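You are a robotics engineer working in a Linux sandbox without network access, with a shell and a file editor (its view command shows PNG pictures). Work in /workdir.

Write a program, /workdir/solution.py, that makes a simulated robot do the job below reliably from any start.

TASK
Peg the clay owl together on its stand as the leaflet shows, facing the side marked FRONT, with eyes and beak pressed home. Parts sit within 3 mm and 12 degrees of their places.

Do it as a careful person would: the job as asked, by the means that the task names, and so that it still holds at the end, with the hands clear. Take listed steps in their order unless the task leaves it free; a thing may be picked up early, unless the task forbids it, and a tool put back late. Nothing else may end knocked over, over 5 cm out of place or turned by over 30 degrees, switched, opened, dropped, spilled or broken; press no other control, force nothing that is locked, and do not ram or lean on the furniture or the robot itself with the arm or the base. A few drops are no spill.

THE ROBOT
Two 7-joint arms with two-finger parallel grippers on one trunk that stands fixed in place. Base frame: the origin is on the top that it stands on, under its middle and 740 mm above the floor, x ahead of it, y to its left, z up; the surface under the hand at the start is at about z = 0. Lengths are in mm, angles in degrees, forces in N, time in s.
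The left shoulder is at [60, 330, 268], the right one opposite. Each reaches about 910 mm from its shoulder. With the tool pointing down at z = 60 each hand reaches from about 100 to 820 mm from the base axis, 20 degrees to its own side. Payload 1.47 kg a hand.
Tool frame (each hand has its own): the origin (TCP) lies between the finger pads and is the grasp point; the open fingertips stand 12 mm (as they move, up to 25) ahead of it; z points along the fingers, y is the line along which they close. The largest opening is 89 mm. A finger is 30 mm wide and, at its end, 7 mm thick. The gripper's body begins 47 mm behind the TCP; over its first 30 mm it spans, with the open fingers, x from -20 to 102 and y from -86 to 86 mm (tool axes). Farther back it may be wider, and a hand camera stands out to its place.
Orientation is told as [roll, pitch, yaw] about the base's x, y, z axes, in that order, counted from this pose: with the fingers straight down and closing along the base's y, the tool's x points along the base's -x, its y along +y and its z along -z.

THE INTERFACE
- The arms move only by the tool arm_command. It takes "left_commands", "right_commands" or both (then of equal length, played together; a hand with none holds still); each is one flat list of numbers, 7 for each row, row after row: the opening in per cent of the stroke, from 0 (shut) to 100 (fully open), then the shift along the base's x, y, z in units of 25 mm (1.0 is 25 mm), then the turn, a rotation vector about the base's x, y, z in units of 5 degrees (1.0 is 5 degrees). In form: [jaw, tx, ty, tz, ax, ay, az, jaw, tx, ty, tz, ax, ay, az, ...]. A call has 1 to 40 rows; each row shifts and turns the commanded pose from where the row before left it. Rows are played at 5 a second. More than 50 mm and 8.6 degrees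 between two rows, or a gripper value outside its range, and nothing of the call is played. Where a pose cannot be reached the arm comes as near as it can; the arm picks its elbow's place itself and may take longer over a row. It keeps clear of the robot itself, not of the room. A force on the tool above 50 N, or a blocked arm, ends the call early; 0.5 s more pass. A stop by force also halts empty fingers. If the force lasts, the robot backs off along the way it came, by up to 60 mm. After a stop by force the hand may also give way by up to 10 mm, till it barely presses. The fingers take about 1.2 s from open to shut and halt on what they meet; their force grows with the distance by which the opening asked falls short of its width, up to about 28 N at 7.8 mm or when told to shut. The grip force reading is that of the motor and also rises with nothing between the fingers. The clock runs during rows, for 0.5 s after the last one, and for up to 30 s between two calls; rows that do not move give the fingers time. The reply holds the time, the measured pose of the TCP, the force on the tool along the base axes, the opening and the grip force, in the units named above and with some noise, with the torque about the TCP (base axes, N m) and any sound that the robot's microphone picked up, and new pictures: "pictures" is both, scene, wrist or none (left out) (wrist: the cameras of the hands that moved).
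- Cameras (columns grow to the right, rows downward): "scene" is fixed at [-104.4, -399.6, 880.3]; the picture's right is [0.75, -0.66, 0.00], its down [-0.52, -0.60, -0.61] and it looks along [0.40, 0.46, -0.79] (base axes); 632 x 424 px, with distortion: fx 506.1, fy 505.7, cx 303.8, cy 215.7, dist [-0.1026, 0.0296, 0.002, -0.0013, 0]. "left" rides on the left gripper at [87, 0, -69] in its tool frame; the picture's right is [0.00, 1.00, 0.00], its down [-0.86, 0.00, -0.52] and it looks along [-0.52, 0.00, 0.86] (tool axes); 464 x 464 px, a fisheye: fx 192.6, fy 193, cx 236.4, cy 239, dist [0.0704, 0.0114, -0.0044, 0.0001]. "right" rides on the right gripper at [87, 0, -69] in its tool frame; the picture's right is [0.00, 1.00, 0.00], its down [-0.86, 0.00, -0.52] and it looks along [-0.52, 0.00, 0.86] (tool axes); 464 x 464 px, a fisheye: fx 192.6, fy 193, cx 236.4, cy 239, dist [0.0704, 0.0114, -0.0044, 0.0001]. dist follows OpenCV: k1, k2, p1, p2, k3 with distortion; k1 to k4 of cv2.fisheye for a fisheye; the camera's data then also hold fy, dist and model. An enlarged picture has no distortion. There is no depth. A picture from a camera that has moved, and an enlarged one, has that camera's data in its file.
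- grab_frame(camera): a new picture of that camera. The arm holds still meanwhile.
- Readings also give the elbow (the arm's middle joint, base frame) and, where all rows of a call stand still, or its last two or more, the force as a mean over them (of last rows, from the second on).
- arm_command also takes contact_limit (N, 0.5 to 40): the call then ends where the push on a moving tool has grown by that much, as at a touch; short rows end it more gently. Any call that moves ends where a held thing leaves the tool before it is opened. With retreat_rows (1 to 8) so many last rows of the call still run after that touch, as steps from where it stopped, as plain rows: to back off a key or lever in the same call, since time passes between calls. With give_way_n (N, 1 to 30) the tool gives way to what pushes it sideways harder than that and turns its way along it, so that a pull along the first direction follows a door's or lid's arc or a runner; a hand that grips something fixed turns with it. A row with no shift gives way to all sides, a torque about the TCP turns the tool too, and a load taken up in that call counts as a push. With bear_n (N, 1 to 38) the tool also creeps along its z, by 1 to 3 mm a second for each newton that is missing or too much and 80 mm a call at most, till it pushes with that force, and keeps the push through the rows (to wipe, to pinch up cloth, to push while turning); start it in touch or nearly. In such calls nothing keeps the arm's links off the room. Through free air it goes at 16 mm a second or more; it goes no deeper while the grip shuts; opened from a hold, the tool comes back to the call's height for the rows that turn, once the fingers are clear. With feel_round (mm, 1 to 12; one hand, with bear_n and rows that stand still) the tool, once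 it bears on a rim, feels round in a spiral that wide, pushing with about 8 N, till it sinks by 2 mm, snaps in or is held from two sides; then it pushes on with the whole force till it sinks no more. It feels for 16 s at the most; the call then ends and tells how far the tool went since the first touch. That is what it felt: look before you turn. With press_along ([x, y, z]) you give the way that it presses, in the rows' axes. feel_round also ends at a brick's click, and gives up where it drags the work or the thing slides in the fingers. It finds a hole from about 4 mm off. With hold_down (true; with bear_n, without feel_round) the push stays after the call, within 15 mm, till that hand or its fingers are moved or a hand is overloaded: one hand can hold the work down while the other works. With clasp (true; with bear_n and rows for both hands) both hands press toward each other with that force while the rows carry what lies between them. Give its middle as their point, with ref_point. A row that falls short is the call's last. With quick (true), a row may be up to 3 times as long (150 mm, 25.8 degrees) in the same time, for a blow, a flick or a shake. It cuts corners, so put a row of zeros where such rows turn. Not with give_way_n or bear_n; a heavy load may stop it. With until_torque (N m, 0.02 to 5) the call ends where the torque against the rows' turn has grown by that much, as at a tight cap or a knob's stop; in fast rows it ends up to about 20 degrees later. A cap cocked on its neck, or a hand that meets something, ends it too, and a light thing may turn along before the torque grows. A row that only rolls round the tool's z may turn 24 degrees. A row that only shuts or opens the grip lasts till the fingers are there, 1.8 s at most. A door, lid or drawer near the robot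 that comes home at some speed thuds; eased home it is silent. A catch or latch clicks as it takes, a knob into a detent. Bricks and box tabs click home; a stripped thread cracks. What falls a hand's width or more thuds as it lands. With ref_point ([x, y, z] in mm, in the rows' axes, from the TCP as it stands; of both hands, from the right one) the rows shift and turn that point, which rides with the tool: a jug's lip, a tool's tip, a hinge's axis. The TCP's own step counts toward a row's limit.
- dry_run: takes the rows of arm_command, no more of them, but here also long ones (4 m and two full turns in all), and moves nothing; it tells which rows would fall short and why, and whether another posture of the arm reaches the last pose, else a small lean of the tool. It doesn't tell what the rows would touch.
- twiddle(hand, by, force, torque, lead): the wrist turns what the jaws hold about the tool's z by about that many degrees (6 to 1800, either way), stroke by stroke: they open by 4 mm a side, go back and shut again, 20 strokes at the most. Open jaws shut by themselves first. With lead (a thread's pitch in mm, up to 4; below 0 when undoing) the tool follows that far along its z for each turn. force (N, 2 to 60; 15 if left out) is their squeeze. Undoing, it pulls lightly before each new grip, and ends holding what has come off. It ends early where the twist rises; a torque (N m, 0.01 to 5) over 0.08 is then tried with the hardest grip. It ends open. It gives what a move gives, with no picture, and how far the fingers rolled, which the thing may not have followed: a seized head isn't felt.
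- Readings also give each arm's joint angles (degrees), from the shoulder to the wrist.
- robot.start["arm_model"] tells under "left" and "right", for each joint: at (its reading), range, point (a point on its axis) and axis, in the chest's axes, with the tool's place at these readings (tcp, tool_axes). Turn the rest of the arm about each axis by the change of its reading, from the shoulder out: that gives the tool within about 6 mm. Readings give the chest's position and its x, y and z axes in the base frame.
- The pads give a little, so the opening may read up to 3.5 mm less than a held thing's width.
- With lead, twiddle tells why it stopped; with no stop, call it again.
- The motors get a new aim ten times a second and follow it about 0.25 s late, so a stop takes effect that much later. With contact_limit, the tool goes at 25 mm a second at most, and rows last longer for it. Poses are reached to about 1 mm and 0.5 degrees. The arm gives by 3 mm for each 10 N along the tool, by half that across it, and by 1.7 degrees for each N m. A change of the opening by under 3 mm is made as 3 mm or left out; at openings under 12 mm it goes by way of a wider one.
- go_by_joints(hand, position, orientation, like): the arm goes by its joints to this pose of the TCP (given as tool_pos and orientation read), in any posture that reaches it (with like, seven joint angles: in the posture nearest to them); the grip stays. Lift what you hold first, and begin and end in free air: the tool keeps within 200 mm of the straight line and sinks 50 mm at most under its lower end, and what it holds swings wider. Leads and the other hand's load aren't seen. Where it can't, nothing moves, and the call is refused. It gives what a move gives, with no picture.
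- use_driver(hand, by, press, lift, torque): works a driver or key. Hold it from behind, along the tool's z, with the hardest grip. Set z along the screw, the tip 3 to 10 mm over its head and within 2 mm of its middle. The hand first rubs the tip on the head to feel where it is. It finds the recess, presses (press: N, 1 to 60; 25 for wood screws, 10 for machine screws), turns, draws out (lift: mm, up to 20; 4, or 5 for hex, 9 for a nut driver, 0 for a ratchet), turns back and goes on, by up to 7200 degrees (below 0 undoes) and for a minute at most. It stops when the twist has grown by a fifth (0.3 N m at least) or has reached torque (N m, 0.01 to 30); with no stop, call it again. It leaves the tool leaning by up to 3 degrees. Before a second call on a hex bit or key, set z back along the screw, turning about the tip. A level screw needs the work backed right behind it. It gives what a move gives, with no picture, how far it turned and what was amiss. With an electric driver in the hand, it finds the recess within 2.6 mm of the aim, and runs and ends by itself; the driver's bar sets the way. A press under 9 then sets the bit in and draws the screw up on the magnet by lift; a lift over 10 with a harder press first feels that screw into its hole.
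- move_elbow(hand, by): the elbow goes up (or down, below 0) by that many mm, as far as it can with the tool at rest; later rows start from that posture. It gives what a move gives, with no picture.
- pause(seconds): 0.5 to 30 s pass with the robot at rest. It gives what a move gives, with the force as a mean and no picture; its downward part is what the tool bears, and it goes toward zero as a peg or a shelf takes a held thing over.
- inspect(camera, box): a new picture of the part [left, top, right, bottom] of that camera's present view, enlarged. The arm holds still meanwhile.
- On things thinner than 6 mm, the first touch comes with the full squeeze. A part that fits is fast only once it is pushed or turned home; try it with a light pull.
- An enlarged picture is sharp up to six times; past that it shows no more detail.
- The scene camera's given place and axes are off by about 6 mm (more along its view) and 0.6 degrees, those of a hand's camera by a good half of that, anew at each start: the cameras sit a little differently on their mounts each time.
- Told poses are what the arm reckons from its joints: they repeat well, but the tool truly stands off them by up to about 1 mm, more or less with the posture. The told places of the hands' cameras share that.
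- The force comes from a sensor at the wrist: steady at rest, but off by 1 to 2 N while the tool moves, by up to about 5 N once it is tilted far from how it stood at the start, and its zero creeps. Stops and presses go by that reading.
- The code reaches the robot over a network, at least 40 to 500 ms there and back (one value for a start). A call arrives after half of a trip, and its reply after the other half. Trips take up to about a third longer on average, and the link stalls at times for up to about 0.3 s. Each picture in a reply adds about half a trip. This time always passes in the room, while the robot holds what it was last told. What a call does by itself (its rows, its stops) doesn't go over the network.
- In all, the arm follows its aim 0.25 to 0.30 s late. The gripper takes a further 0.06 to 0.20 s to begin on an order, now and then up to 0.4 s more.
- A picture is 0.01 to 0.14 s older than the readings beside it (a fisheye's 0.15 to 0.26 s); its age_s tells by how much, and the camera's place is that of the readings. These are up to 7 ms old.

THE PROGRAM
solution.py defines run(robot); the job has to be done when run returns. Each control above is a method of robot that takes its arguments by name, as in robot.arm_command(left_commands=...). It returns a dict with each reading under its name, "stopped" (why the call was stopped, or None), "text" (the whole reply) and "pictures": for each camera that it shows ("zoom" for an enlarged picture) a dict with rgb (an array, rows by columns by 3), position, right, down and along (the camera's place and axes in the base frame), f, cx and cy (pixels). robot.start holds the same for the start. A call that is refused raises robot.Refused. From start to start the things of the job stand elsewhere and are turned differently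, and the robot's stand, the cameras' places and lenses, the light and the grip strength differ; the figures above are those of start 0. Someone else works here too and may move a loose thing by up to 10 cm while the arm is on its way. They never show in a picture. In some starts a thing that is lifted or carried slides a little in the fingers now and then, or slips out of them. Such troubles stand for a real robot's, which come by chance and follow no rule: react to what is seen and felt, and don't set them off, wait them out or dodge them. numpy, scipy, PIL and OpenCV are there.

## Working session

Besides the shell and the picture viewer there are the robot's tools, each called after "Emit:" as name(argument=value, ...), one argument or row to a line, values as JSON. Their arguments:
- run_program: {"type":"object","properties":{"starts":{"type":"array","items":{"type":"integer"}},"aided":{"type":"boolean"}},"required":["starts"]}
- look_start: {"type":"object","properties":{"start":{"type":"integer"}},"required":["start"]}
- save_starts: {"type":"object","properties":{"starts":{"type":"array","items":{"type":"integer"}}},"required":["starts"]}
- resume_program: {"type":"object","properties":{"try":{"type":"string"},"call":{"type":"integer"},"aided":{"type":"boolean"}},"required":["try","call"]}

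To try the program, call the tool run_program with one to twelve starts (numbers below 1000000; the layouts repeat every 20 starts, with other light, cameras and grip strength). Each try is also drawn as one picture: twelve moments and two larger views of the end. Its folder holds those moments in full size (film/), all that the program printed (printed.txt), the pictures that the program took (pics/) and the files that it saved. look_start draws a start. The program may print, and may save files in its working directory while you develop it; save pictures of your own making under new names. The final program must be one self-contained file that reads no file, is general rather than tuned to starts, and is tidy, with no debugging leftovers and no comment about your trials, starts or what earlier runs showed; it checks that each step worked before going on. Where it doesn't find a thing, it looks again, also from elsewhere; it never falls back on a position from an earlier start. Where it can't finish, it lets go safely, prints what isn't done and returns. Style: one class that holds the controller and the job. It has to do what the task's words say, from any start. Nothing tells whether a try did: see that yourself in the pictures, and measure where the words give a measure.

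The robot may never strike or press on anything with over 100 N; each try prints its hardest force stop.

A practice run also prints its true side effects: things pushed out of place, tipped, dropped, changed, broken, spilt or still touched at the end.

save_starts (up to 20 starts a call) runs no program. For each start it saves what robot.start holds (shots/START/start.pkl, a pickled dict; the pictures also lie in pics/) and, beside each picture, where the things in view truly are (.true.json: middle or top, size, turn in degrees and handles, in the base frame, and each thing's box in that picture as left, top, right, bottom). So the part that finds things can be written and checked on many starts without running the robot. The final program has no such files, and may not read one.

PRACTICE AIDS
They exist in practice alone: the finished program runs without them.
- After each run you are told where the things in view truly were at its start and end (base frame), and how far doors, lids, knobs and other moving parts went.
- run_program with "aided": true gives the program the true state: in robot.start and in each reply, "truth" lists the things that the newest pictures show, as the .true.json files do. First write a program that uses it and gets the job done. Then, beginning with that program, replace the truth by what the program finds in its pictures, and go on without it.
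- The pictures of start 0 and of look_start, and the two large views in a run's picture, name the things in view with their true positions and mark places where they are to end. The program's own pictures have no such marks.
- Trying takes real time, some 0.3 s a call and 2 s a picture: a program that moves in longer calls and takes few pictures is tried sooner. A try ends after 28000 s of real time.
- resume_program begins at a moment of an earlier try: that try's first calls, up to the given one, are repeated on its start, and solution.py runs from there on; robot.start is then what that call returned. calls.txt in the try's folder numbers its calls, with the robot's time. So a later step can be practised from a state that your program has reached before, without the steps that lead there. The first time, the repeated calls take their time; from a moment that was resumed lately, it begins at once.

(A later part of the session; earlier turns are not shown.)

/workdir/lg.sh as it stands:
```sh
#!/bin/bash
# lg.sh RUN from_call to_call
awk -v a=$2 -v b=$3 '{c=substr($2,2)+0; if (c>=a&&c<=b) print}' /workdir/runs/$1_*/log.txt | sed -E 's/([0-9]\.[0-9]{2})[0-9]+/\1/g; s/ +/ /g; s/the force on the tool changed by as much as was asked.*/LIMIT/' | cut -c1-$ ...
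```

```bash
cd /workdir && cat src/e_vision.py src/f_finding.py
```

```text
# ---------------------------------------------------------------- seeing

TABLE_TINT = np.array([-0.27, -0.11])  # log of red and of blue over green, where the grey clay has none


def ramp(value, low, high):
    return np.clip((value - low) / (high - low), 0, 1)


def tints(rgb):
    logs = np.log(rgb + 4.0)
    return logs[..., 0] - logs[..., 1], logs[..., 2] - logs[..., 1], rgb[..., 1]


def white_balance(rgb):
    """Gains that give the green top, which fills much of a first picture, its proper colour."""
    red, blue, light = tints(cv2.blur(np.float32(rgb), (5, 5)))
    lit = (light > 40) & (blue < 0.02)
    top = lit & (red < np.percentile(red[lit], 15) + 0.08)
    return np.exp([TABLE_TINT[0] - np.median(red[top]), 0, TABLE_TINT[1] - np.median(blue[top])]) * 110 / np.median(light[top])


def likeness(rgb, colour):
    """How well white-balanced pixels match a named colour, from 0 to 1."""
    red, blue, light = tints(rgb)
    if colour == "green":
        return ramp(red, -0.09, -0.17) * ramp(blue, 0.14, 0.06)
    if colour == "brown":
        return ramp(red, 0.22, 0.34) * ramp(blue + red, -0.25, -0.1)
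    if colour == "orange":
        return ramp(red, 0.24, 0.38) * ramp(blue + red, 0.0, -0.12)
    if colour == "red":
        return ramp(red, 0.22, 0.34)
    if colour == "wood":
        return ramp(red, -0.08, -0.01) * ramp(red, 0.32, 0.22) * ramp(blue, -0.03, -0.11)
    if colour == "grey":
        return ramp(red, -0.15, -0.08) * ramp(red, 0.2, 0.12) * ramp(blue, -0.2, -0.1) * ramp(light, 20, 36)
    return ramp(light, 62, 42) * ramp(np.abs(red), 0.2, 0.12)


def sample(image, pixels):
    pixels = np.asarray(pixels, np.float32)
    return cv2.remap(image, pixels[..., 0], pixels[..., 1], cv2.INTER_LINEAR, borderMode=cv2.BORDER_REPLICATE)


def rim_points(points, pixels, spacing):
    """Evenly spaced points on the outline of a convex piece, and their outward normals in the picture."""
    hull = cv2.convexHull(pixels.astype(np.float32), returnPoints=False)[:, 0]
    after = np.roll(hull, -1)
    sides = pixels[after] - pixels[hull]
    ends = np.cumsum(norm(sides))
    count = int(np.clip(ends[-1] / spacing, 10, 160))
    along = (np.arange(count) + 0.5) * ends[-1] / count
    i = np.searchsorted(ends, along)
    share = ((ends[i] - along) / (norm(sides[i]) + 1e-9))[:, None]
    return share * points[hull[i]] + (1 - share) * points[after[i]], unit(sides[i][:, ::-1] * [1, -1])


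def hidden(eye, points, solids, grown=0.4, slack=1.0):
    """Which points the solids, a list of (pose, pieces), hide from the eye."""
    out = np.zeros(len(points), bool)
    length = norm(points - eye)
    for T, pieces in solids:
        into = inverse(T)
        start, ends = apply(into, eye), apply(into, points)
        ways = (ends - start) / length[:, None]
        for part in pieces:
            to = part.middle - start
            if part.colour == "camera" and norm(to) < 70:
                continue
            along = np.clip(ways @ to, 0, length)
            near = ~out & (to @ to - along * (2 * (ways @ to) - along) < (part.reach + grown) ** 2)
            if near.any():
                out[near] = ray_span(part, start, ends[near], grown) < 1 - slack / length[near]
    return out


def outline(shape, T, view, solids=(), spacing=5.0):
    """The visible edge points of a shape at T, in its own axes, with their normals and colours."""
    into = inverse(view.T) @ T
    eye = inverse(into)[:3, 3]
    found = [(np.zeros((0, shape.pieces[0].points.shape[1])), np.zeros((0, 2)), np.zeros(0, "U6"))]
    for part in shape.pieces + shape.marks:
        if part.colour is None or part.colour == "dark" and unit(eye - part.middle) @ part.normal < 0.2:
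            continue
        pixels = to_pixels(view.lens, apply(into, part.points[:, :3]))
        points, normals = rim_points(part.points, pixels, spacing / (2 if part.colour in ("dark", "wood") else 1))
        keep = np.ones(len(points), bool)
        for other in shape.pieces:
            if part.colour == "dark":
                lifted = points[:, :3] + part.normal * 1.5
                if piece_distance(other, part.middle) > 0.5:
                    keep &= ray_span(other, eye, lifted, 1.0) > 1
            elif other is not part:
                keep &= ray_span(other, eye, points[:, :3]) > (1e6 if other.colour == part.colour else 1)
        found.append((points[keep], normals[keep], np.full(keep.sum(), part.colour, "U6")))
    points, normals, colours = map(np.concatenate, zip(*found))
    pixels = to_pixels(view.lens, apply(into, points[:, :3]))
    keep = ((pixels > 4) & (pixels < np.array(view.rgb.shape[1::-1]) - 5)).all(1)
    keep[keep] = ~hidden(view.T[:3, 3], apply(T, points[keep, :3]), solids)
    return points[keep], normals[keep], colours[keep]


def find_edges(view, pixels, normals, colours, reach):
    """How far along each normal the edge lies in the picture, and how sure that is."""
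    steps = np.arange(-reach - 4, reach + 5)
    lines = pixels[:, None] + steps[:, None] * normals[:, None]
    beside = (normals[:, ::-1] * [1, -1])[:, None]
    profile = sum(sample(view.rgb, lines + k * beside) for k in (-1, 0, 1)) / 3
    wide = (profile[:, :-1] + profile[:, 1:]) / 2
    inner, outer = wide[:, :-7], wide[:, 7:]
    slope = norm(profile[:, 2:] - profile[:, :-2])
    peak = slope[:, 3:-3]
    score = np.zeros_like(peak)
    for colour in set(colours):
        k = colours == colour
        if colour == "dark":
            score[k] = ramp(np.log((outer[k, :, 1] + 8) / (profile[k, 2:-6, 1] + 8)), 0.15, 0.6)
        else:
            score[k] = likeness(inner[k], colour) * (1 - 0.7 * likeness(outer[k], colour))
    score *= (peak >= slope[:, 2:-4]) & (peak >= slope[:, 4:-2])
    score *= ramp(peak, 5, 20) * np.sqrt(peak / (peak.max(1, keepdims=True) + 1e-6))
    best = (score * np.exp(-0.7 * (steps[4:-4] / reach) ** 2)).argmax(1)
    rows = np.arange(len(best))
    a, b, c = (slope[rows, best + k] for k in (2, 3, 4))
    return steps[best + 4] + np.clip((c - a) / (4 * b - 2 * a - 2 * c + 1e-6), -0.5, 0.5), score[rows, best]


def pixel_pull(view, points, normals):
    """Pixels of points in a view without distortion, and how each moves along its normal as its point moves."""
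    local = apply(inverse(view.T), points)
    a = np.c_[normals, -(normals * local[:, :2]).sum(1) / local[:, 2]] * (view.lens.K[0, 0] / local[:, 2:])
    return to_pixels(view.lens, local), a @ view.T[:3, :3].T


SIGHTS = all_round(300)
ATTITUDES = np.array([turn_onto(d, Z) for d in all_round(70)])
ATTITUDES = (axis_turns(2, np.radians(np.arange(0, 360, 24)))[:, None] @ ATTITUDES).reshape(-1, 3, 3)


def silhouettes(shape, count=28):
    """For each of SIGHTS, points and normals of the outline of a shape's clay, in its own axes."""
    clay = [p.points for p in shape.pieces if p.colour != "wood"]
    every = np.concatenate(clay)
    out = []
    for sight in SIGHTS:
        axes = turn_onto(Z, sight)[:, :2]
        scale = 90 / shape.reach
        image = np.zeros((200, 200), np.uint8)
        for points in clay:
            flat = (points - shape.middle) @ axes * scale + 100
            cv2.fillConvexPoly(image, cv2.convexHull(flat.round().astype(np.int32)), 1)
        line = max(cv2.findContours(image, cv2.RETR_EXTERNAL, cv2.CHAIN_APPROX_NONE)[0], key=len)[:, 0]
        i = np.arange(count) * len(line) // count
        normals = unit((line[(i + 4) % len(line)] - line[i - 4])[:, ::-1] * [-1, 1])
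        flat = (line[i] - 100) / scale
        depth = ((every - shape.middle) @ sight)[cKDTree((every - shape.middle) @ axes).query(flat)[1]]
        out.append([flat @ axes.T + depth[:, None] * sight, normals @ axes.T])
    return np.array(out, np.float32)


def edge_map(view, colour, solids=()):
    """Per pixel: signed distance to the rim of what has this colour, its direction, and whether bare table shows."""
    smooth = cv2.GaussianBlur(view.rgb, (0, 0), 1.0)
    alike = [(T, pieces) for T, pieces in solids if pieces[0].colour == colour]
    mask = ((likeness(smooth, colour) > 0.5) & ~covered(view, alike, 0.3)).astype(np.uint8)
    if colour == "grey":
        mask = cv2.morphologyEx(mask, cv2.MORPH_OPEN, np.ones((5, 5), np.uint8))
        cv2.drawContours(mask, cv2.findContours(mask, cv2.RETR_EXTERNAL, cv2.CHAIN_APPROX_SIMPLE)[0], -1, 1, -1)
        mask &= likeness(smooth, "green") < 0.5
    distance = (np.minimum(cv2.distanceTransform(1 - mask, cv2.DIST_L2, 5), 500)
                - np.minimum(cv2.distanceTransform(mask, cv2.DIST_L2, 5), 500))
    slope = unit(np.dstack(np.gradient(cv2.GaussianBlur(distance, (0, 0), 2.0))[::-1]))
    return np.dstack([distance, slope, likeness(smooth, "green")]).astype(np.float32)


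def likely_poses(shape, views, maps, middles, attitudes, keep=6):
    """Fits many first guesses to the coloured patches in the views; gives the best distinct poses."""
    if shape.silhouettes is None:
        shape.silhouettes = silhouettes(shape)
    R, t = np.float32(attitudes), np.float32(middles)
    for soft, share in ((6, 1), (5, 1), (4, 0.5), (3, 1), (3, 0.5), (2, 1), (1.5, 0.5), (1, 1), (1, 1), (1, 1)):
        H = np.tile(np.diag([0.3] * 3 + [0.004 * shape.reach ** 2 * 20] * 3), (len(R), 1, 1))
        G, cost = np.zeros((len(R), 6, 1)), np.zeros(len(R))
        for view, edges in zip(views, maps):
            eye = view.T[:3, 3]
            which = (np.einsum("nij,ni->nj", R, eye - t) @ SIGHTS.T).argmax(1)
            arms, normals = np.moveaxis(shape.silhouettes[which] @ R.transpose(0, 2, 1)[:, None], 1, 0)
            seen = sample(edges, project(view, arms + t[:, None]))
            miss = seen[..., 0] * (((t - eye) @ view.T[:3, 2]) / view.lens.K[0, 0])[:, None]
            agree = ramp((seen[..., 1:3] * unit(normals @ view.T[:3, :2])).sum(-1), 0.3, 0.8)
            bare = seen[..., 3] * (miss > 0)
            cost += (np.minimum(np.abs(miss) + 1.5 * (1 - agree), 1.5) + bare * np.minimum(miss, 4)).mean(1)
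            weight = agree * (1 / (1 + (miss / soft) ** 2) + 0.5 * bare / (1 + np.abs(miss) / soft))
            J = np.concatenate([normals, np.cross(arms, normals)], -1)
            Jt = (J * weight[..., None]).transpose(0, 2, 1)
            H += Jt @ J
            G -= Jt @ miss[..., None]
        step = np.linalg.solve(H, G)[..., 0]
        order = np.argsort(cost)[:max(int(share * len(R)), min(len(R), 60))]
        R = np.float32(Rotation.from_rotvec(step[order, 3:]).as_matrix() @ R[order])
        t, cost = np.float32(t + step[:, :3])[order], cost[order] / len(views)
    best = []
    for Rk, tk, ck in zip(Rotation.from_matrix(R).as_matrix(), t, cost):
        T = pose(tk - Rk @ shape.middle, Rk)
        if ck < cost[0] + 0.35 and all(differ(shape, T, B) > 4 for _, B in best):
            best.append((ck, T))
        if len(best) == keep:
            break
    return best


def nearest_twin(shape, T, to):
    """Of the poses that look the same as T, the one that is turned most like another."""
    if shape.twins == 0:
        return pose(T[:3, 3], turn_onto(to[:3, 2], T[:3, 2]) @ to[:3, :3])
    return min((T @ spin(Z * 360 * k / shape.twins) for k in range(shape.twins)), key=lambda A: apart(A, to)[1])


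def differ(shape, A, B):
    """How far, at the most, a shape's points lie apart in two poses."""
    return norm(apply(nearest_twin(shape, A, B), shape.hull) - apply(B, shape.hull)).max()


# ---------------------------------------------------------------- finding things in pictures

MAP_CORNER, MAP_SIZE, MAP_STEP = np.array([-150.0, 850.0]), (550, 850), 2.0
FOOTPRINTS = {  # kind: (height, middle, size, turns) of the patch that it shows from above
    "stand": (20, 0, (150, 150), range(-45, 45, 5)),
    "leaflet": (0, 18, (36, 420), range(-30, 31, 2)),
    "low block": (20, 0, (95, 200), range(-90, 90, 4)),
    "tall block": (10, 0, (75, 100), range(-90, 90, 6)),
}


def new_thing(kind, T, doubt=(5, 10)):
    """A thing at pose T, which may be off by about doubt (mm, degrees)."""
    return Record(kind=kind, shape=SHAPES[kind], T=T, doubt=doubt, step=None, agreement=0.0, seen=0, snapped=False, pressed=0)


def middle_of(thing):
    return apply(thing.T, thing.shape.middle)


def lowest(shape, T):
    return apply(T, shape.hull)[:, 2].min()


def as_solids(things):
    return [(thing.T, thing.shape.pieces) for thing in things]


def nudged(T, step):
    return pose(T[:3, 3] + step[:3], turn(step[3:]) @ T[:3, :3])


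def edge_terms(thing, view, solids, reach):
    """The thing's edges in a view: points, their pull on the picture, how far off they lie, and weights."""
    points, normals, colours = outline(thing.shape, thing.T, view, solids)
    if not len(points):
        return None
    points = apply(thing.T, points)
    scale = view.lens.K[0, 0] / ((points.mean(0) - view.T[:3, 3]) @ view.T[:3, 2])
    pixels, pull = pixel_pull(view, points, normals)
    reach = int(np.clip(reach * scale, 3, 45))
    miss, sure = find_edges(view, pixels, normals, colours, reach)
    detail = colours != thing.shape.colour
    return Record(points=points, pull=pull, miss=miss, detail=detail,
                  weight=sure * np.where(detail, 0.5, 0.15) / (1 + (4 * miss / reach) ** 2),
                  met=(sure > 0.08) & (np.abs(miss) < max(1.2, 0.3 * scale)))


def adjust(things, views, others, reaches, mounts=None):
    """Fits the poses of things to their edges in the views, while each view may be off by its slack.

    With mounts, the places of the cameras on the hands are fitted too.  Sets each thing's agreement."""
    views = [Record(**vars(view)) for view in views]
    doubts = [t.doubt for t in things] + [v.slack for v in views] + [(4, 0.5) if mounts else (1e-4, 1e-4)] * 2
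    stiffness = np.concatenate([np.repeat(d, 6 // len(d)) for d in doubts]) ** -2.0
    moved = np.zeros(len(stiffness))
    for reach in reaches:
        H, G = np.diag(stiffness), -stiffness * moved
        for i, thing in enumerate(things):
            solids = as_solids(t for t in things + others if t is not thing)
            met, detail = [np.zeros(0, bool)], [np.zeros(0, bool)]
            for j, view in enumerate(views):
                terms = edge_terms(thing, view, solids + view.robot, reach)
                if terms:
                    on_thing, on_view = (np.c_[terms.pull, np.radians(np.cross(terms.points - centre, terms.pull))]
                                         for centre in (thing.T[:3, 3], view.T[:3, 3]))
                    J = np.zeros((len(on_view), len(doubts), 6))
                    J[:, i], J[:, len(things) + j] = on_thing, -on_view
                    J[:, HANDS.index(view.hand) - 2] = (-on_view.reshape(-1, 3) @ view.T[:3, :3]).reshape(-1, 6)
                    J = J.reshape(len(J), -1)
                    H += J.T @ (J * terms.weight[:, None])
                    G += J.T @ (terms.weight * terms.miss)
                    met.append(terms.met)
                    detail.append(terms.detail)
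            met, detail = np.concatenate(met), np.concatenate(detail)
            worth = np.where(detail, min(4, 0.5 * (~detail).sum() / max(detail.sum(), 1) + 0.2), 1)
            thing.agreement, thing.seen = (met * worth).sum() / max(worth.sum(), 1), len(met)
        step = np.linalg.solve(H, G)
        moved += step
        step = step.reshape(-1, 6)
        for item, by in zip(things + views, step):
            item.T = nudged(item.T, by)
        for hand, by in zip(HANDS, step[-2:]) if mounts else ():
            mounts[hand] = mounts[hand] @ nudged(np.eye(4), by)
            for view in views:
                if view.hand == hand:
                    view.T = view.T @ nudged(np.eye(4), by)


def covered(view, solids, grown):
    """The pixels of a view that show the given solids, or come close to them."""
    height, width = view.rgb.shape[:2]
    grid = np.dstack(np.meshgrid(np.arange(1.5, width, 4), np.arange(1.5, height, 4)))
    points = view.T[:3, 3] + 2000 * rays(view, grid)
    mask = hidden(view.T[:3, 3], points, solids, grown).reshape(grid.shape[:2])
    return cv2.resize(mask.astype(np.float32), None, fx=4, fy=4)[:height, :width] > 0.2


def from_above(view, z=0.0):
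    """A view turned straight down, so that the plane at height z appears as a map."""
    eye = view.T[:3, 3]
    f = (eye[2] - z) / MAP_STEP
    cx, cy = (eye[:2] - MAP_CORNER) * [1, -1] / MAP_STEP
    grid = np.dstack(np.meshgrid(*map(np.arange, MAP_SIZE))) * [MAP_STEP, -MAP_STEP] + MAP_CORNER
    pixels = project(view, np.dstack([grid, np.full(grid.shape[:2], z)]))
    if view.shown is None:
        view.shown = np.uint8(~covered(view, view.robot, 8) & (view.rgb.max(-1) > 12))
        view.shown = cv2.erode(view.shown, np.ones((5, 5), np.uint8), borderValue=0)
    return Record(T=pose(eye, np.diag([1.0, -1, -1])), rgb=sample(view.rgb, pixels), shown=sample(view.shown, pixels) > 0,
                  lens=Record(K=np.array([[f, 0, cx], [0, f, cy], [0, 0, 1]]), model=None, dist=()), robot=[])


def table_edges(views):
    """The least and greatest x and y of the green top, and whether a wall stands at its left and its right."""
    maps = [from_above(view) for view in views]
    shown = sum(m.shown.astype(int) for m in maps)
    green, grey = (sum(likeness(m.rgb, c) * m.shown for m in maps) > 0.6 * shown + 0.01 for c in ("green", "grey"))
    green = cv2.morphologyEx(green.astype(np.uint8), cv2.MORPH_OPEN, np.ones((9, 9), np.uint8))
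    (top, bottom), (near, far) = (np.flatnonzero(green.sum(axis) > 50)[[0, -1]] for axis in (1, 0))
    walls = [grey[rows, near:far].sum() >= 0.5 * (shown[rows, near:far] > 0).sum()
             for rows in (slice(max(top - 40, 0), top), slice(bottom, bottom + 40))]
    return np.array([[near, bottom], [far, top]]) * [MAP_STEP, -MAP_STEP] + MAP_CORNER, walls


def find_fixture(kind, views, known, edges):
    """The rough pose of a large thing, from the patch that it makes on the green top; None if there is none."""
    z, middle, size, yaws = FOOTPRINTS[kind]
    maps = [from_above(view, z) for view in views]
    shown = [m.shown & ~covered(m, as_solids(known), 0) for m in maps]
    patch = sum((2 * likeness(m.rgb, SHAPES[kind].colour) - 1) * s for m, s in zip(maps, shown)) / (sum(shown) + 0.1)
    reach = int(norm(size) / 2 / MAP_STEP) + 20
    grid = np.dstack(np.meshgrid(*[np.arange(-reach, reach + 1)] * 2)) * [MAP_STEP, -MAP_STEP]
    (near, bottom), (far, top) = ((edges - MAP_CORNER) / [MAP_STEP, -MAP_STEP]).astype(int)
    found = []
    for yaw in yaws:
        local = grid @ turn(Z * yaw)[:2, :2]
        out = (np.abs(local - (middle, 0)) - np.array(size) / 2).max(-1)
        inside, around = out < 0, (out > 0) & (out < 25)
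        if kind == "leaflet":
            around = around * np.where(local[..., 0] < 0, 1, 3 * (local[..., 0] < size[0]))
        score = cv2.filter2D(np.float32(patch), -1, np.float32(inside / inside.sum() - around / around.sum()))
        _, best, _, place = cv2.minMaxLoc(score[top:bottom, near:far - 30])
        found.append((best, *(np.add(place, (near, top)) * [MAP_STEP, -MAP_STEP] + MAP_CORNER), 0, yaw))
    return level(*max(found)[1:]) if max(found)[0] > 0.7 else None


def patches(view, known, grown, z=10.0):
    """The patches of clay colour in a view that none of the known things explains."""
    rgb = cv2.GaussianBlur(view.rgb, (0, 0), 0.8)
    shown = ~covered(view, view.robot, 5) if view.shown is None else view.shown
    red, blue, light = tints(rgb)
    out = []
    for name, colours in (("red", ("brown", "orange")), ("grey", ("grey",))):
        alike = as_solids(t for t in known if t.shape.colour in colours or t.kind == "leaflet")
        mask = (likeness(rgb, name) > 0.6) & shown & ~covered(view, alike, grown)
        if name == "grey":
            mask &= (red > -0.06) & (blue > -0.09)
        count, labels, stats, centres = cv2.connectedComponentsWithStats(
            cv2.morphologyEx(mask.astype(np.uint8), cv2.MORPH_OPEN, np.ones((2, 2), np.uint8)))
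        for i in np.flatnonzero(stats[1:, 4] >= 8) + 1:
            place = at_height(view, centres[i], z)[0]
            way = place - view.T[:3, 3]
            slant = unit(way) @ view.T[:3, 2]
            area = stats[i, 4] * (norm(way) / view.lens.K[0, 0]) ** 2 * slant ** 3
            if 45 < area < 12000:
                colour = name if name == "grey" else "orange" if np.median((red + blue)[labels == i]) < -0.12 else "brown"
                out.append(Record(place=place, area=area, colour=colour, eye=view.T[:3, 3], way=unit(way)))
    return out


def crossing(lines):
    """The point nearest to the lines of sight of some patches."""
    across = [np.eye(3) - np.outer(p.way, p.way) for p in lines]
    return np.linalg.solve(sum(across) + 1e-3 * np.eye(3),
                           sum(M @ p.eye for M, p in zip(across, lines)) + 1e-3 * lines[0].place)


def off_line(patch, point):
    return norm(np.cross(point - patch.eye, patch.way))


def resting(shape):
    """Attitudes in which a shape is likely to lie."""
    tilts = [turn(X * tilt) for tilt in shape.rests]
    return np.array([turn(Z * yaw) @ R for R in tilts for yaw in range(0, 360, 10)])


def recognise(kinds, views, known, middle, area, random, like=None):
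    """The part, of one of these kinds, that fits best what the views show about a point; it may be known to lie like a pose."""
    maps, best = {}, None
    for kind in kinds:
        shape = SHAPES[kind]
        if shape.colour not in maps:
            maps[shape.colour] = [edge_map(view, shape.colour, as_solids(known)) for view in views]
        attitudes = np.concatenate([resting(shape)] * 4 + [ATTITUDES])
        if like is not None:
            attitudes = Rotation.from_rotvec(random.normal(0, 0.45, (500, 3))).as_matrix() @ like[:3, :3]
        spread = max(1.0, np.sqrt(area) - shape.reach) / 2
        middles = middle + random.normal(0, 1, (len(attitudes), 3)) * [spread, spread, 1]
        for _, T in likely_poses(shape, views, maps[shape.colour], middles, attitudes):
            thing = new_thing(kind, T)
            adjust([thing], views, known, (2.5, 1.5, 1.0))
            if thing.agreement > 0.4:
                adjust([thing], views, known, (1.0, 0.6, 0.4))
            if lowest(shape, thing.T) > -2.5 and (best is None or thing.agreement > best.agreement):
                best = thing
            if best and best.agreement > 0.88:
                return best
    return best


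def breast_contrast(T, view):
    """How much paler the places of the body's dots are than the clay between them; None if they face away."""
    if unit(view.T[:3, 3] - apply(T, BREAST_DOTS[4])) @ -T[:3, 0] < 0.35:
        return None
    gaps = BREAST_DOTS[[1, 2, 4, 6, 7]]
    dots, clay = (sample(view.rgb, project(view, apply(T, p))[None])[0, :, 1] for p in (gaps, gaps + (0.8, 0, -6)))
    return np.median(dots / clay)
```

```bash
cd /workdir && cat sim.py t16.py t17.py t18.py dv.py mont.py; for r in runs/014*; do echo $r; tail -1 $r/log.txt; done
```

```text
import os;os.environ['OPENBLAS_NUM_THREADS']='1'
"offline planner test with truth"
import warnings;warnings.simplefilter('ignore')
import glob,sys,json,pickle,time
_s=''.join(open(f).read() for f in sorted(glob.glob('/workdir/src/[a-z]_*.py')));open('/tmp/all.py','w').write(_s);exec(compile(_s,'/tmp/all.py','exec'))
np.set_printoptions(precision=2,suppress=True,linewidth=200,legacy='1.25')
def LOG(*a):
    if os.environ.get('V'): print(*a)
def SHOW(*a): pass
def truth(n):
    T={}
    for c in('scene','left','right'):
        for t in json.load(open(f'shots/{n}/pics/000_{c}.true.json'))['things']: T[t['name'],tuple(t['centre'])]=t
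    return list(T.values())
class Fake:
    class Refused(Exception): pass
    def __init__(s,n): s.start=pickle.load(open(f'shots/{n}/start.pkl','rb')); s.r=dict(s.start,stopped=None); s.n=0
    def arm_command(s,**k):
        s.r=dict(s.r,text='');s.n+=1
        for hand in HANDS:
            if hand+'_commands' in k:
                T=tool_pose(s.r,hand);W=[]
                for r in np.reshape(k[hand+'_commands'],(-1,7)):
                    assert norm(r[1:4])<=2 and norm(r[4:])*5<=8.6
                    T=pose(T[:3,3]+r[1:4]*25,turn(r[4:]*5)@T[:3,:3]);W.append(T);s.rows+=1
                s.r[hand+'_joint angles']=follow(hand,s.r[hand+'_joint angles'],W)[-1,0];s.r[hand+'_tool_pos']=T[:3,3];s.r[hand+'_orientation']=orientation_of(T);s.r[hand+'_width']=r[0]*.888 if r[0] else s.shut(hand)
        return s.r
    rows=0
    def pause(s,seconds): return s.r
def world(n):
    b=OwlBuilder(Fake(n)); tr=truth(n)
    st=np.array([t for t in tr if 'tall' in t['name']][0]['centre'][:2])-[63,200]
    b.edges=np.array([st+[-430,-600],st+[388,600]])
    import builtins
    g=globals(); old=g['table_edges']; g['table_edges']=lambda f:(b.edges,(False,True)); ff=b.find_fixtures; b.find_fixtures=lambda f:None; b.find_room([]); g['table_edges']=old
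    b.things=[new_thing('stand',level(*st,0))]
    for t in tr:
        k=t['name'].replace('owl ','').replace('ear ','').replace('peg ',''); s=SHAPES[k]; y,ti=t['yaw'],t['tilt']
        R={'wing':turn(Z*(y+90))@(turn(-X*ti) if ti<85 else turn(Y*ti)),'head':turn(Z*(y+90)),'body':turn(Z*(y+90))}.get(k,turn(Z*(y+(0 if s.grips else 90)))@turn(X*ti))
        T=pose(t['centre']-R@s.middle,R); lo=lowest(s,T)
        if lo<2: T=shifted(T,-Z*lo)
        elif k in('eye','beak'): T[2,3]=22
        b.things.append(new_thing(k,T))
    return b
def tryall(b,tag,steps=STEPS):
    out=[]
    def shut(hand):
        if b.held[hand]: return b.width(hand)
        w=0
        for t in b.things:
            if t.shape.grips:
                x,y,z=apply(inverse(b.tool(hand))@t.T,t.shape.skin).T
                y=y[(abs(x)<15.2)&(z<fingertip(b.width(hand)-10))&(z>-30)&(abs(y)<b.width(hand)/2)]
                if len(y): w=max(w,np.ptp(y))
        return w
    b.robot.shut=shut
    b.refit=lambda *a:True; b.zoom=lambda h,*a:b.camera(h); b.unmoved=lambda h:True; b.gather=lambda *a:None; b.forget=lambda t:out.append('F')
    def check(t,step,views=()): t.T=b.seat_of(step); t.step=step; t.snapped=True
    b.check=check
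    def wrap(name,f):
        g=getattr(b,name)
        def w(*a,**k):
            r=g(*a,**k); o=f(r,*a)
            if o: out.append(o)
            return r
        setattr(b,name,w)
    tl=lambda a:'%.0f/%d'%(a.cost,angle_between(a.way[0][:3,2],-Z))
    wrap('take',lambda r,h,t,a:h[0]+tl(a)); wrap('insert',lambda r,h,s,a:'>'+tl(a)); wrap('pass_over',lambda r,*a:'P'); wrap('lay',lambda r,*a:'LAY')
    wrap('stage',lambda r,*a:not r and 'NOSTAGE'); wrap('offer',lambda r,*a:not r and 'NOOFFER'); wrap('plan',lambda r,t,s:not r and 'NONE' not in out[-1] and 'NONE@%s'%middle_of(t).round())
    wrap('aim',lambda r,*a:not r and 'noaim')
    for step in steps:
        t0=time.time(); out.append('| '+step.kind)
        cand=[t for t in b.things if t.kind==step.kind and t.step is None]
        if not cand: out.append('absent');continue
        if not b.do_step(step):
            out.append('FAILED'); b.held={h:None for h in HANDS}; cand[0].step=step
        b.seated(step).T=b.seat_of(step); out.append('(%.0fs)'%(time.time()-t0))
    print(tag,' '.join(out),'calls',b.robot.n,'rows',b.robot.rows,flush=True)
if __name__=='__main__':
    for n in map(int,sys.argv[1:]): tryall(world(n),n)
from sim import *
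import cProfile,pstats
def upto(n,k):
    b=world(n)
    for step in STEPS[:k]:
        t=next((t for t in b.things if t.kind==step.kind and t.step is None),None)
        if t is None: b.things.append(t:=new_thing(step.kind,np.eye(4)))
        t.T=b.seat_of(step); t.step=step
    return b
if __name__=='__main__':
    b=upto(1,9)
    cProfile.run('tryall(b,1,STEPS[9:11])','/tmp/p');pstats.Stats('/tmp/p').sort_stats('cumtime').print_stats(22)
from t16 import *
from collections import Counter
def why(b,t):
    b.map_obstacles(); site=b.lying_site(t); G=grasps(t.shape,t.T); R=rough_costs(site,G)
    ok=[g for g,r in zip(G,R) if r.min()<np.inf]
    print(t.kind,middle_of(t),'z axis',t.T[:3,2],len(G),'rough ok',len(ok),'near',[(o.kind,middle_of(o).round().tolist()) for o in b.things if o is not t and o.step is None and norm(middle_of(o)-middle_of(t))<110])
    for h in HANDS:
        s=[g for g in ok if b.least_strain(h,t.T@g.tool)<np.inf]
        print('  ',h,'reach',len(s),Counter(round(angle_between((t.T@g.tool)[:3,2],-Z)) for g in s).most_common(4),'full',sum(bool(a:=b.close_check(h,g,site,0)) and a.cost<99 for g in s[:60]))
if __name__=='__main__':
  for n,k,kind,p in((0,10,'tuft',(180,-306,6)),(11,4,'wing',(92,214,6)),(3,4,'wing',(220,25,6)),(10,10,'tuft',(293,88,8))):
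    b=upto(n,0)
    why(b,min((t for t in b.things if t.kind==kind),key=lambda t:norm(middle_of(t)-p)))
from t16 import *
def terms(b,hand,J):
    c,r,l=arm_balls(hand,J,hand_balls(40)); out={}
    k=(l>=2)&(l<8); m=np.select([l==8,l==6],[10,12],32)
    out['obst']=b.ball_room(c[:,k],(r+m)[k],10); out['lim']=joint_room(J)-12; out['agil']=300*(agility(hand,J)-.095); out['sag']=65-elbow_sag(hand,J)
    for link,(f,la),gap in SELF_GAPS:
        a,bb=l==link,(f<=l)&(l<=la); out[link,f,la]=ball_gap(c[:,a],r[a],c[:,bb],r[bb])-gap
    t,tr,tl=arm_balls(OTHER[hand],b.joints(OTHER[hand]),hand_balls(40))
    for i in(0,1): out['other',i]=ball_gap(c,r,t[0,tl==i],tr[tl==i])-42
    return out
for n,kind,p in((0,'tuft',(180,-306,6)),(11,'wing',(92,214,6))):
    b=upto(n,0); t=min((t for t in b.things if t.kind==kind),key=lambda t:norm(middle_of(t)-p))
    b.map_obstacles(); site=b.lying_site(t); G=grasps(t.shape,t.T); R=rough_costs(site,G)
    P=np.array([t.T@g.tool for g,r in zip(G,R) if r.min()<np.inf])
    for h in HANDS:
        J,w=postures(h,P)
        if not len(J): print(n,h,'no postures');continue
        T=terms(b,h,J); m=np.min(list(T.values()),0); i=m.argmax()
        print(n,h,P[w[i]][:3,2],{k:round(v[i]) for k,v in T.items()})
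print(sorted((round(min(norm(np.array(t['centre'][:2])-shoulder(h)[:2]) for h in HANDS)),n,t['name']) for n in range(20) for t in truth(n))[:12])
"dv.py RUN size cols n1 n2 ... -> v/a.jpg  (dbg picture numbers)"
import cv2,glob,sys,numpy as np
run=glob.glob('/workdir/runs/%s_*'%sys.argv[1])[0]; size,cols=map(int,sys.argv[2:4]); ims=[]
for p in sys.argv[4:]:
    for f in sorted(glob.glob(run+('/dbg/*_%s_*.jpg'%p if p[0]=='c' else '/dbg/%03d_*.jpg'%int(p)))):
        im=cv2.imread(f); ims+=[cv2.putText(cv2.resize(i,(size,size),interpolation=cv2.INTER_AREA),f.split('/')[-1][:-4],(3,12),0,.4,(255,255,255)) for i in np.split(im,im.shape[1]//464,1)]
cols=min(cols,len(ims))
while len(ims)%cols: ims.append(ims[0]*0)
cv2.imwrite('/workdir/v/a.jpg',np.vstack([np.hstack(ims[i:i+cols]) for i in range(0,len(ims),cols)]))
import sys
from PIL import Image
def mont(files,out,cols=3,scale=1):
    ims=[Image.open(f).convert('RGB') if isinstance(f,str) else Image.fromarray(f) for f in files]
    w=max(i.width for i in ims);h=max(i.height for i in ims)
    rows=(len(ims)+cols-1)//cols
    W=Image.new('RGB',(w*cols,h*rows))
    for k,i in enumerate(ims): W.paste(i,((k%cols)*w,(k//cols)*h))
    if scale!=1: W=W.resize((int(W.width*scale),int(W.height*scale)),Image.LANCZOS)
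    W.save(out)
if __name__=='__main__':
    mont(sys.argv[4:],sys.argv[1],int(sys.argv[2]),float(sys.argv[3]))
runs/014_start0
 936 c507 END {'arm_command': [321, 599.5], 'inspect': [166, 81.4], 'grab_frame': [20, 10.8]} clock 1100.3
runs/014_start10
1132 c480 END {'arm_command': [272, 530.1], 'inspect': [180, 99.3], 'grab_frame': [28, 15.1]} clock 1142.5
runs/014_start11
 724 c317 END {'arm_command': [198, 414.4], 'inspect': [105, 75.6], 'grab_frame': [14, 8.8]} clock 854.0
runs/014_start2
 934 c512 END {'arm_command': [315, 537.5], 'inspect': [150, 79.9], 'grab_frame': [47, 22.8]} clock 1079.8
runs/014_start3
 404 c205 END {'arm_command': [113, 201.7], 'inspect': [77, 46.6], 'grab_frame': [15, 9.0]} clock 468.8
runs/014_start5
1533 c661 END {'arm_command': [434, 893.9], 'inspect': [202, 101.9], 'grab_frame': [25, 13.3]} clock 1610.0
```

```bash
cd /workdir && sed -i 's#/workdir/runs/$1_\*/log.txt#$(ls -d /workdir/runs/${1/./_start}/log.txt /workdir/runs/$1_*/log.txt 2>/dev/null | head -1)#' lg.sh && sed -i "s#run=glob.glob('/workdir/runs/%s_\*'%sys.argv\[1\])\[0\]#run=(glob.glob('/workdir/runs/'+sys.argv[1].replace('.','_start'))+glob.glob('/workdir/runs/%s_*'%sys.argv[1]))[0]#" dv.py && ./lg.sh 014.3 0 300 230 | uniq -f2 | head -90
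```

```text
 53 c21 fixture stand [309.41 -1.04 -0.7 ] [0.92, 0.6, 0.6, 0.6]
 53 c21 mounts [(array([ 1.73, -0.22, 4.01]), array([ 0.09, -0.14, -0.42])), (array([ 4.18, 1. , -11.32]), array([0.36, 0.03, 0.03]))]
 64 c29 forget leaflet
 73 c33 fixture low block [ 289.58 -250.16 0.11] [0.9]
 78 c37 fixture tall block [372.47 200.02 -0.02] [0.96, 0.59]
 78 c37 spots [(array([253., 233., 8.]), 'brown', 1174, 2), (array([217., 23., 11.]), 'brown', 1086, 2), (array([ 367., -127., 15.]), 'orange', 340, 2), (array([ 322., -408., 7.]), 'brown', 563, 2), (array([ 457., -309., 16.]), 'o
 84 c42 examine [253.22 232.9 7.75] brown 1174 2 ('wing', 0.98, array([252.76, 235.57, 6.68]), 65, 0.6)
 93 c50 examine [216.89 22.5 11.21] brown 1086 2 ('wing', 0.97, array([219.89, 25.19, 6.47]), 65, -0.2)
 101 c58 examine [ 366.99 -126.96 15.33] orange 340 2 ('foot', 1.0, array([ 366.99, -126.76, 10.03]), 40, 1.5)
 116 c63 examine [ 322.5 -407.56 6.83] brown 563 2 ('tail', 0.83, array([ 326.58, -408.65, 8.52]), 93, 2.3)
 129 c73 examine [ 456.83 -309.25 16.38] orange 245 2 ('foot', 1.0, array([ 456.01, -308.99, 10.42]), 39, 1.9)
 137 c76 examine [ 141.81 -425.54 15.48] grey 279 2 ('eye', 0.95, array([ 143.24, -423.49, 12.96]), 1, 1.9)
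 142 c78 examine [167.01 145.84 30.26] grey 2171 2 ('head', 0.98, array([167.03, 143.61, 20.25]), 0, 0.2)
 147 c78 examine [ 333. -264.62 25.62] grey 349 2 ('eye', 0.22, array([ 324.91, -259.92, 25.16]), 93, 14.1)
 156 c83 examine [ 333. -264.62 25.62] grey 349 3 ('eye', 0.25, array([ 323.93, -262.47, 20.66]), 83, 10.4)
 163 c87 examine [ 268.84 -275.85 31.07] grey 460 2 ('eye', 0.58, array([ 267.72, -274.7 , 22.22]), 2, 11.1)
 168 c89 examine [ 268.84 -275.85 31.07] grey 460 3 ('eye', 0.52, array([ 267.67, -275.12, 32.24]), 178, 20.9)
 185 c96 examine [ 268.84 -275.85 31.07] grey 460 5 ('eye', 0.89, array([ 267.49, -275.02, 22.05]), 0, 11.0)
 186 c96 examine [ 268.84 -275.85 31.07] grey 460 5 None
 187 c96 examine [ 306.14 -318.89 22.53] grey 448 2 None
 191 c98 examine [ 306.14 -318.89 22.53] grey 448 3 None
 192 c98 examine [ 315.48 -275.48 28.47] brown 140 2 ('beak', 0.83, array([ 314.22, -275.41, 26.78]), 1, 11.4)
 193 c98 examine [ 249.88 -249.26 25.5 ] grey 276 2 None
 198 c100 examine [ 249.88 -249.26 25.5 ] grey 276 3 None
 198 c100 examine [194.53 -65.19 10.41] brown 127 2 ('tuft', 0.97, array([193.52, -59.61, 6.04]), 96, -0.0)
 199 c100 examine [ 169.06 -120.07 9.2 ] brown 125 2 ('tuft', 0.97, array([ 166.79, -115.69, 5.82]), 95, -0.3)
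 199 c100 examine [ 330.75 -221.61 26.44] grey 229 2 None
 203 c102 examine [ 330.75 -221.61 26.44] grey 229 3 None
 211 c107 examine [471.03 292.03 10. ] grey 2683 2 ('body', 0.93, array([463.2 , 293.13, 33.36]), 0, 0.5)
 211 c107 dots [] [0.42]
 211 c107 ==== STEP 0 foot clock 253.1
 219 c107 PLAN foot left direct 5.9 [ 366.99 -126.76 8.86] tilts [40.0, 0.0] origin [-5. -0. 23.49] 20
 225 c112 refit foot 1 [(1.0, 109)] [-0.66 0.02 0.12] 0.28
 227 c113 down [-0.07 0.06 -0.12] [-1.7, -0.1, 1.7]
 228 c114 width 19.2 [-1.6, -0.2, 1.6] 27.9
 231 c117 refit foot 1 [(0.98, 96)] [-0.01 -0.4 0.44] 0.82
 231 c117 deliver left (5.3, array([ 0. , -0.02, -1. ])) None
 257 c126 sought 0.69 0.72
 257 c126 refit foot 2 [(0.69, 58), (0.8, 235)] [ 0.11 -2.27 -0.2 ] 1.98
 257 c126 off [ 0.5 -1.57 6.15] 2.28 gap 3.0
 264 c128 no route right 9 5
 271 c128 no route right 112 144
 277 c129 sought 0.68 0.55
 277 c129 refit foot 2 [(0.68, 57), (0.88, 212)] [ 0.03 -0.36 -0.33] 0.40
 277 c129 off [ 0.7 -0.17 0.31] 0.45 gap 3.3
 280 c131 STOP stopped in row 5 (left hand): LIMIT
 280 c131 push 6 [-0.14 0.04 9.12] 0.55 [0.0, 0.4, 0.0] 18.5
 282 c133 STOP stopped in row 5 (left hand): LIMIT
 282 c133 push 12 [-0.23 -0.42 6.94] 0.53 [-0.1, 0.5, -0.1] 18.5
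 286 c136 push 20 [ 0.04 -0.36 2.15] 0.50 [-2.1, 2.5, 3.9] 18.5
 291 c142 refit foot 2 [(0.96, 149), (0.9, 135)] [-0.47 0.63 -1.4 ] 1.46
 291 c142 SEATED foot [-0.77 -0.2 -0.2 ] 1.05
 291 c142 ==== STEP 1 foot clock 326.4
 297 c142 PLAN foot right lay 30.2 [ 456.01 -308.99 8.9 ] tilts [1.0] origin [-3.21 -0. 20.32] 20
 309 c149 refit foot 1 [(0.96, 137)] [-0.63 1.52 -0.69] 0.30
 310 c150 down [ 0.01 -0.55 -0.34] [0.3, -0.5, -0.2]
 312 c151 width 18.7 [0.0, -0.4, 0.0] 27.9
 315 c154 refit foot 1 [(0.62, 128)] [-0.29 0.59 0.58] 2.30
 315 c154 deliver right None None
 316 c154 lay [9]
 326 c158 STOP stopped in row 11 (right hand): LIMIT
 329 c161 forget foot
 339 c169 spots [(array([ 334., -266., 21.]), 'grey', 328, 2), (array([ 449., -420., 10.]), 'orange', 283, 1), (array([ 250., -249., 26.]), 'grey', 227, 2), (array([ 331., -222., 27.]), 'grey', 201, 2), (array([ 304., -322., 10.])
 347 c174 examine [ 448.66 -420.15 10. ] orange 283 2 ('foot', 0.96, array([ 449.39, -419.64, 11.42]), 39, 2.9)
 349 c174 PLAN foot right direct 6.0 [ 449.39 -419.64 11.42] tilts [29.0, 10.0] origin [ 9.37 -0. 25.92] 20
 354 c178 refit foot 1 [(0.74, 123)] [ 0.22 -1.3 0.99] 0.19
 355 c179 down [-0.91 -0.32 0.23] [0.0, -0.7, -0.8]
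 356 c180 width 17.5 [0.3, -0.6, -0.2] 28.2
 359 c183 refit foot 1 [(0.97, 102)] [ 1.19 -0.63 -0.08] 1.01
 359 c183 deliver right (2.4, array([-0.18, -0.05, -0.98])) None
 362 c184 SOUND heard 'thud'
 362 c184 STOP stopped in row 13 (right hand): the held thing left the tool; the commanded pose is now th
 366 c187 LOST foot 0.0
 366 c187 forget foot
 377 c197 spots [(array([ 301., -139., 9.]), 'brown', 348, 2), (array([ 330., -221., 24.]), 'grey', 150, 2), (array([ 332., -267., 10.]), 'grey', 374, 1), (array([ 304., -323., 10.]), 'grey', 504, 1), (array([ 245., -251., 10.]), 
 385 c203 examine [ 300.79 -138.83 8.61] brown 348 2 ('foot', 0.9, array([ 297.9 , -137.18, 12.63]), 155, 0.9)
 404 c205 END {'arm_command': [113, 201.7], 'inspect': [77, 46.6], 'grab_frame': [15, 9.0]} clock 468.8
```

```bash
cd /workdir && grep -h mounts runs/014*/log.txt runs/011*/log.txt; ./lg.sh 014.2 0 600 200 | grep -v "examine.*None$" | awk '/STEP 3/{p=1} p' | uniq -f2 | head -70
```

```text
  40 c18 mounts [(array([0.95, 0.36, 5.17]), array([-0.04,  0.11,  0.17])), (array([-3.79,  3.72,  2.3 ]), array([0.02, 0.29, 0.02]))]
  42 c19 mounts [(array([-0.21,  1.06, -2.26]), array([ 0.05,  0.47, -0.42])), (array([0.02, 1.74, 9.63]), array([0.12, 0.37, 0.36]))]
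  42 c18 mounts [(array([ 1.48, -0.36, -3.02]), array([-0.01,  0.06,  0.07])), (array([ 0.8 , -0.03,  2.29]), array([ 0.32, -0.04, -0.2 ]))]
  43 c18 mounts [(array([ 0.6 , -0.05,  1.19]), array([-0.01, -0.07,  0.39])), (array([ 0.45,  4.08, -1.13]), array([ 0.12, -0.08,  0.25]))]
  53 c21 mounts [(array([ 1.73, -0.22,  4.01]), array([ 0.09, -0.14, -0.42])), (array([  4.18,   1.  , -11.32]), array([0.36, 0.03, 0.03]))]
  47 c19 mounts [(array([-0.16,  1.27, -2.83]), array([ 0.02, -0.06, -0.3 ])), (array([1.81, 0.4 , 6.02]), array([-0.39,  0.1 ,  0.1 ]))]
  34 c18 mounts [(array([-1.27,  1.5 , -7.47]), array([0.22, 0.19, 0.21])), (array([-0.81, -0.63, -4.75]), array([0.06, 0.22, 0.02]))]
 864 c498 ==== STEP 3 body clock 1018.9
 864 c498 PLAN body left direct 0.8 [159.36 -41.84 33.07] tilts [30.0, 30.0] origin [-14.5 -0. 29.07] 54
 875 c505 refit body 1 [(0.99, 332)] [-0.85 0.17 0.65] 0.30
 877 c506 down [-0.06 -0.95 0.12] [-1.2, 1.0, -0.3]
 878 c507 width 53.5 [-1.4, 0.9, -0.3] 27.0
 880 c510 refit body 1 [(0.95, 339)] [0.31 0.2 0.48] 0.21
 881 c510 deliver left None None
 881 c510 lay []
 882 c510 deliver left None None
 883 c510 lay []
 883 c510 deliver left None None
 884 c510 lay []
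 884 c510 deliver left None None
 885 c510 lay []
 885 c510 deliver left None None
 886 c510 lay []
 886 c510 deliver left None None
 887 c510 lay []
 887 c510 deliver left None None
 888 c510 lay []
 888 c510 deliver left None None
 889 c510 lay []
 890 c510 deliver left None None
 890 c510 lay []
 891 c510 deliver left None None
 891 c510 lay []
 892 c510 deliver left None None
 893 c510 lay []
 893 c510 deliver left None None
 894 c510 lay []
 894 c510 deliver left None None
 895 c510 lay []
 896 c510 deliver left None None
 897 c510 lay []
 897 c510 deliver left None None
 898 c510 lay []
 899 c510 deliver left None None
 900 c510 lay []
 901 c510 deliver left None None
 901 c510 lay []
 902 c510 deliver left None None
 903 c510 lay []
 904 c510 deliver left None None
 905 c510 lay []
 906 c510 deliver left None None
 907 c510 lay []
 908 c510 deliver left None None
 909 c510 lay []
 909 c510 deliver left None None
 911 c510 lay []
 911 c510 deliver left None None
 912 c510 lay []
 934 c512 END {'arm_command': [315, 537.5], 'inspect': [150, 79.9], 'grab_frame': [47, 22.8]} clock 1079.8
```

```bash
cd /workdir && ./lg.sh 014.10 0 600 200 | grep -v "examine.*None$" | awk '/STEP 4/{p=1} p' | uniq -f2 | head -60
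```

```text
 798 c433 ==== STEP 4 wing clock 987.4
 807 c433 PLAN wing right direct 2.9 [180.45 215.07 6.04] tilts [16.0, 50.0] origin [30.63 0. 22.38] 35
 818 c439 refit wing 1 [(1.0, 135)] [0.01 0.18 0.35] 0.17
 820 c440 down [-0.05 0.2 0.3 ] [-0.5, -0.2, -0.6]
 821 c441 width 34.7 [-0.2, -0.1, -0.1] 27.8
 823 c444 refit wing 1 [(0.97, 131)] [0.3 0.07 0.25] 0.22
 824 c444 deliver right (1.0, array([ 0. , -0.77, -0.64])) None
 842 c453 refit wing 2 [(0.96, 222), (0.77, 272)] [-0.22 0.1 0.03] 0.29
 842 c453 off [-0.08 -2.58 5.38] 0.77 gap 2.2
 849 c455 no route left 151 12
 858 c458 refit wing 3 [(0.95, 290), (0.77, 410)] [-0.01 0.15 -0.05] 0.14
 858 c458 off [ 0.18 -0.52 -0.34] 0.35 gap 2.3
 861 c460 push 6 [-0.3 0.25 0.11] 0.45 [0.1, 0.5, -0.6] 34.7
 865 c466 refit wing 2 [(0.99, 151), (0.74, 275)] [ 0.13 0.04 -0.33] 1.48
 865 c466 SEATED wing [-0.09 -0.15 0.06] 1.80
 865 c466 ==== STEP 5 wing clock 1066.2
 870 c466 PLAN wing left pass 18.0 [398.85 89.96 7.96] tilts [19.0, 75.0] origin [-23.95 -3.26 31.77] 34
 887 c473 refit wing 1 [(0.98, 138)] [-0.6 -0.48 -0.27] 0.11
 889 c474 down [-0.16 -0.04 0.12] [-0.5, 0.8, 0.8]
 890 c475 width 32.8 [-1.1, 0.3, 2.3] 27.9
 894 c478 sought 0.17 0.94
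 894 c478 refit wing 1 [(0.94, 49)] [17.55 -4.17 -1.25] 78.86
 910 c478 deliver left None None
 910 c478 lay []
 920 c478 deliver left None None
 920 c478 lay []
 929 c478 deliver left None None
 929 c478 lay []
 938 c478 deliver left None None
 938 c478 lay []
 947 c478 deliver left None None
 947 c478 lay []
 957 c478 deliver left None None
 957 c478 lay []
 965 c478 deliver left None None
 965 c478 lay []
 973 c478 deliver left None None
 973 c478 lay []
 982 c478 deliver left None None
 982 c478 lay []
 991 c478 deliver left None None
 991 c478 lay []
1001 c478 deliver left None None
1001 c478 lay []
1010 c478 deliver left None None
1010 c478 lay []
1019 c478 deliver left None None
1019 c478 lay []
1027 c478 deliver left None None
1027 c478 lay []
1036 c478 deliver left None None
1036 c478 lay []
1044 c478 deliver left None None
1044 c478 lay []
1053 c478 deliver left None None
1053 c478 lay []
1062 c478 deliver left None None
1062 c478 lay []
1072 c478 deliver left None None
1072 c478 lay []
```

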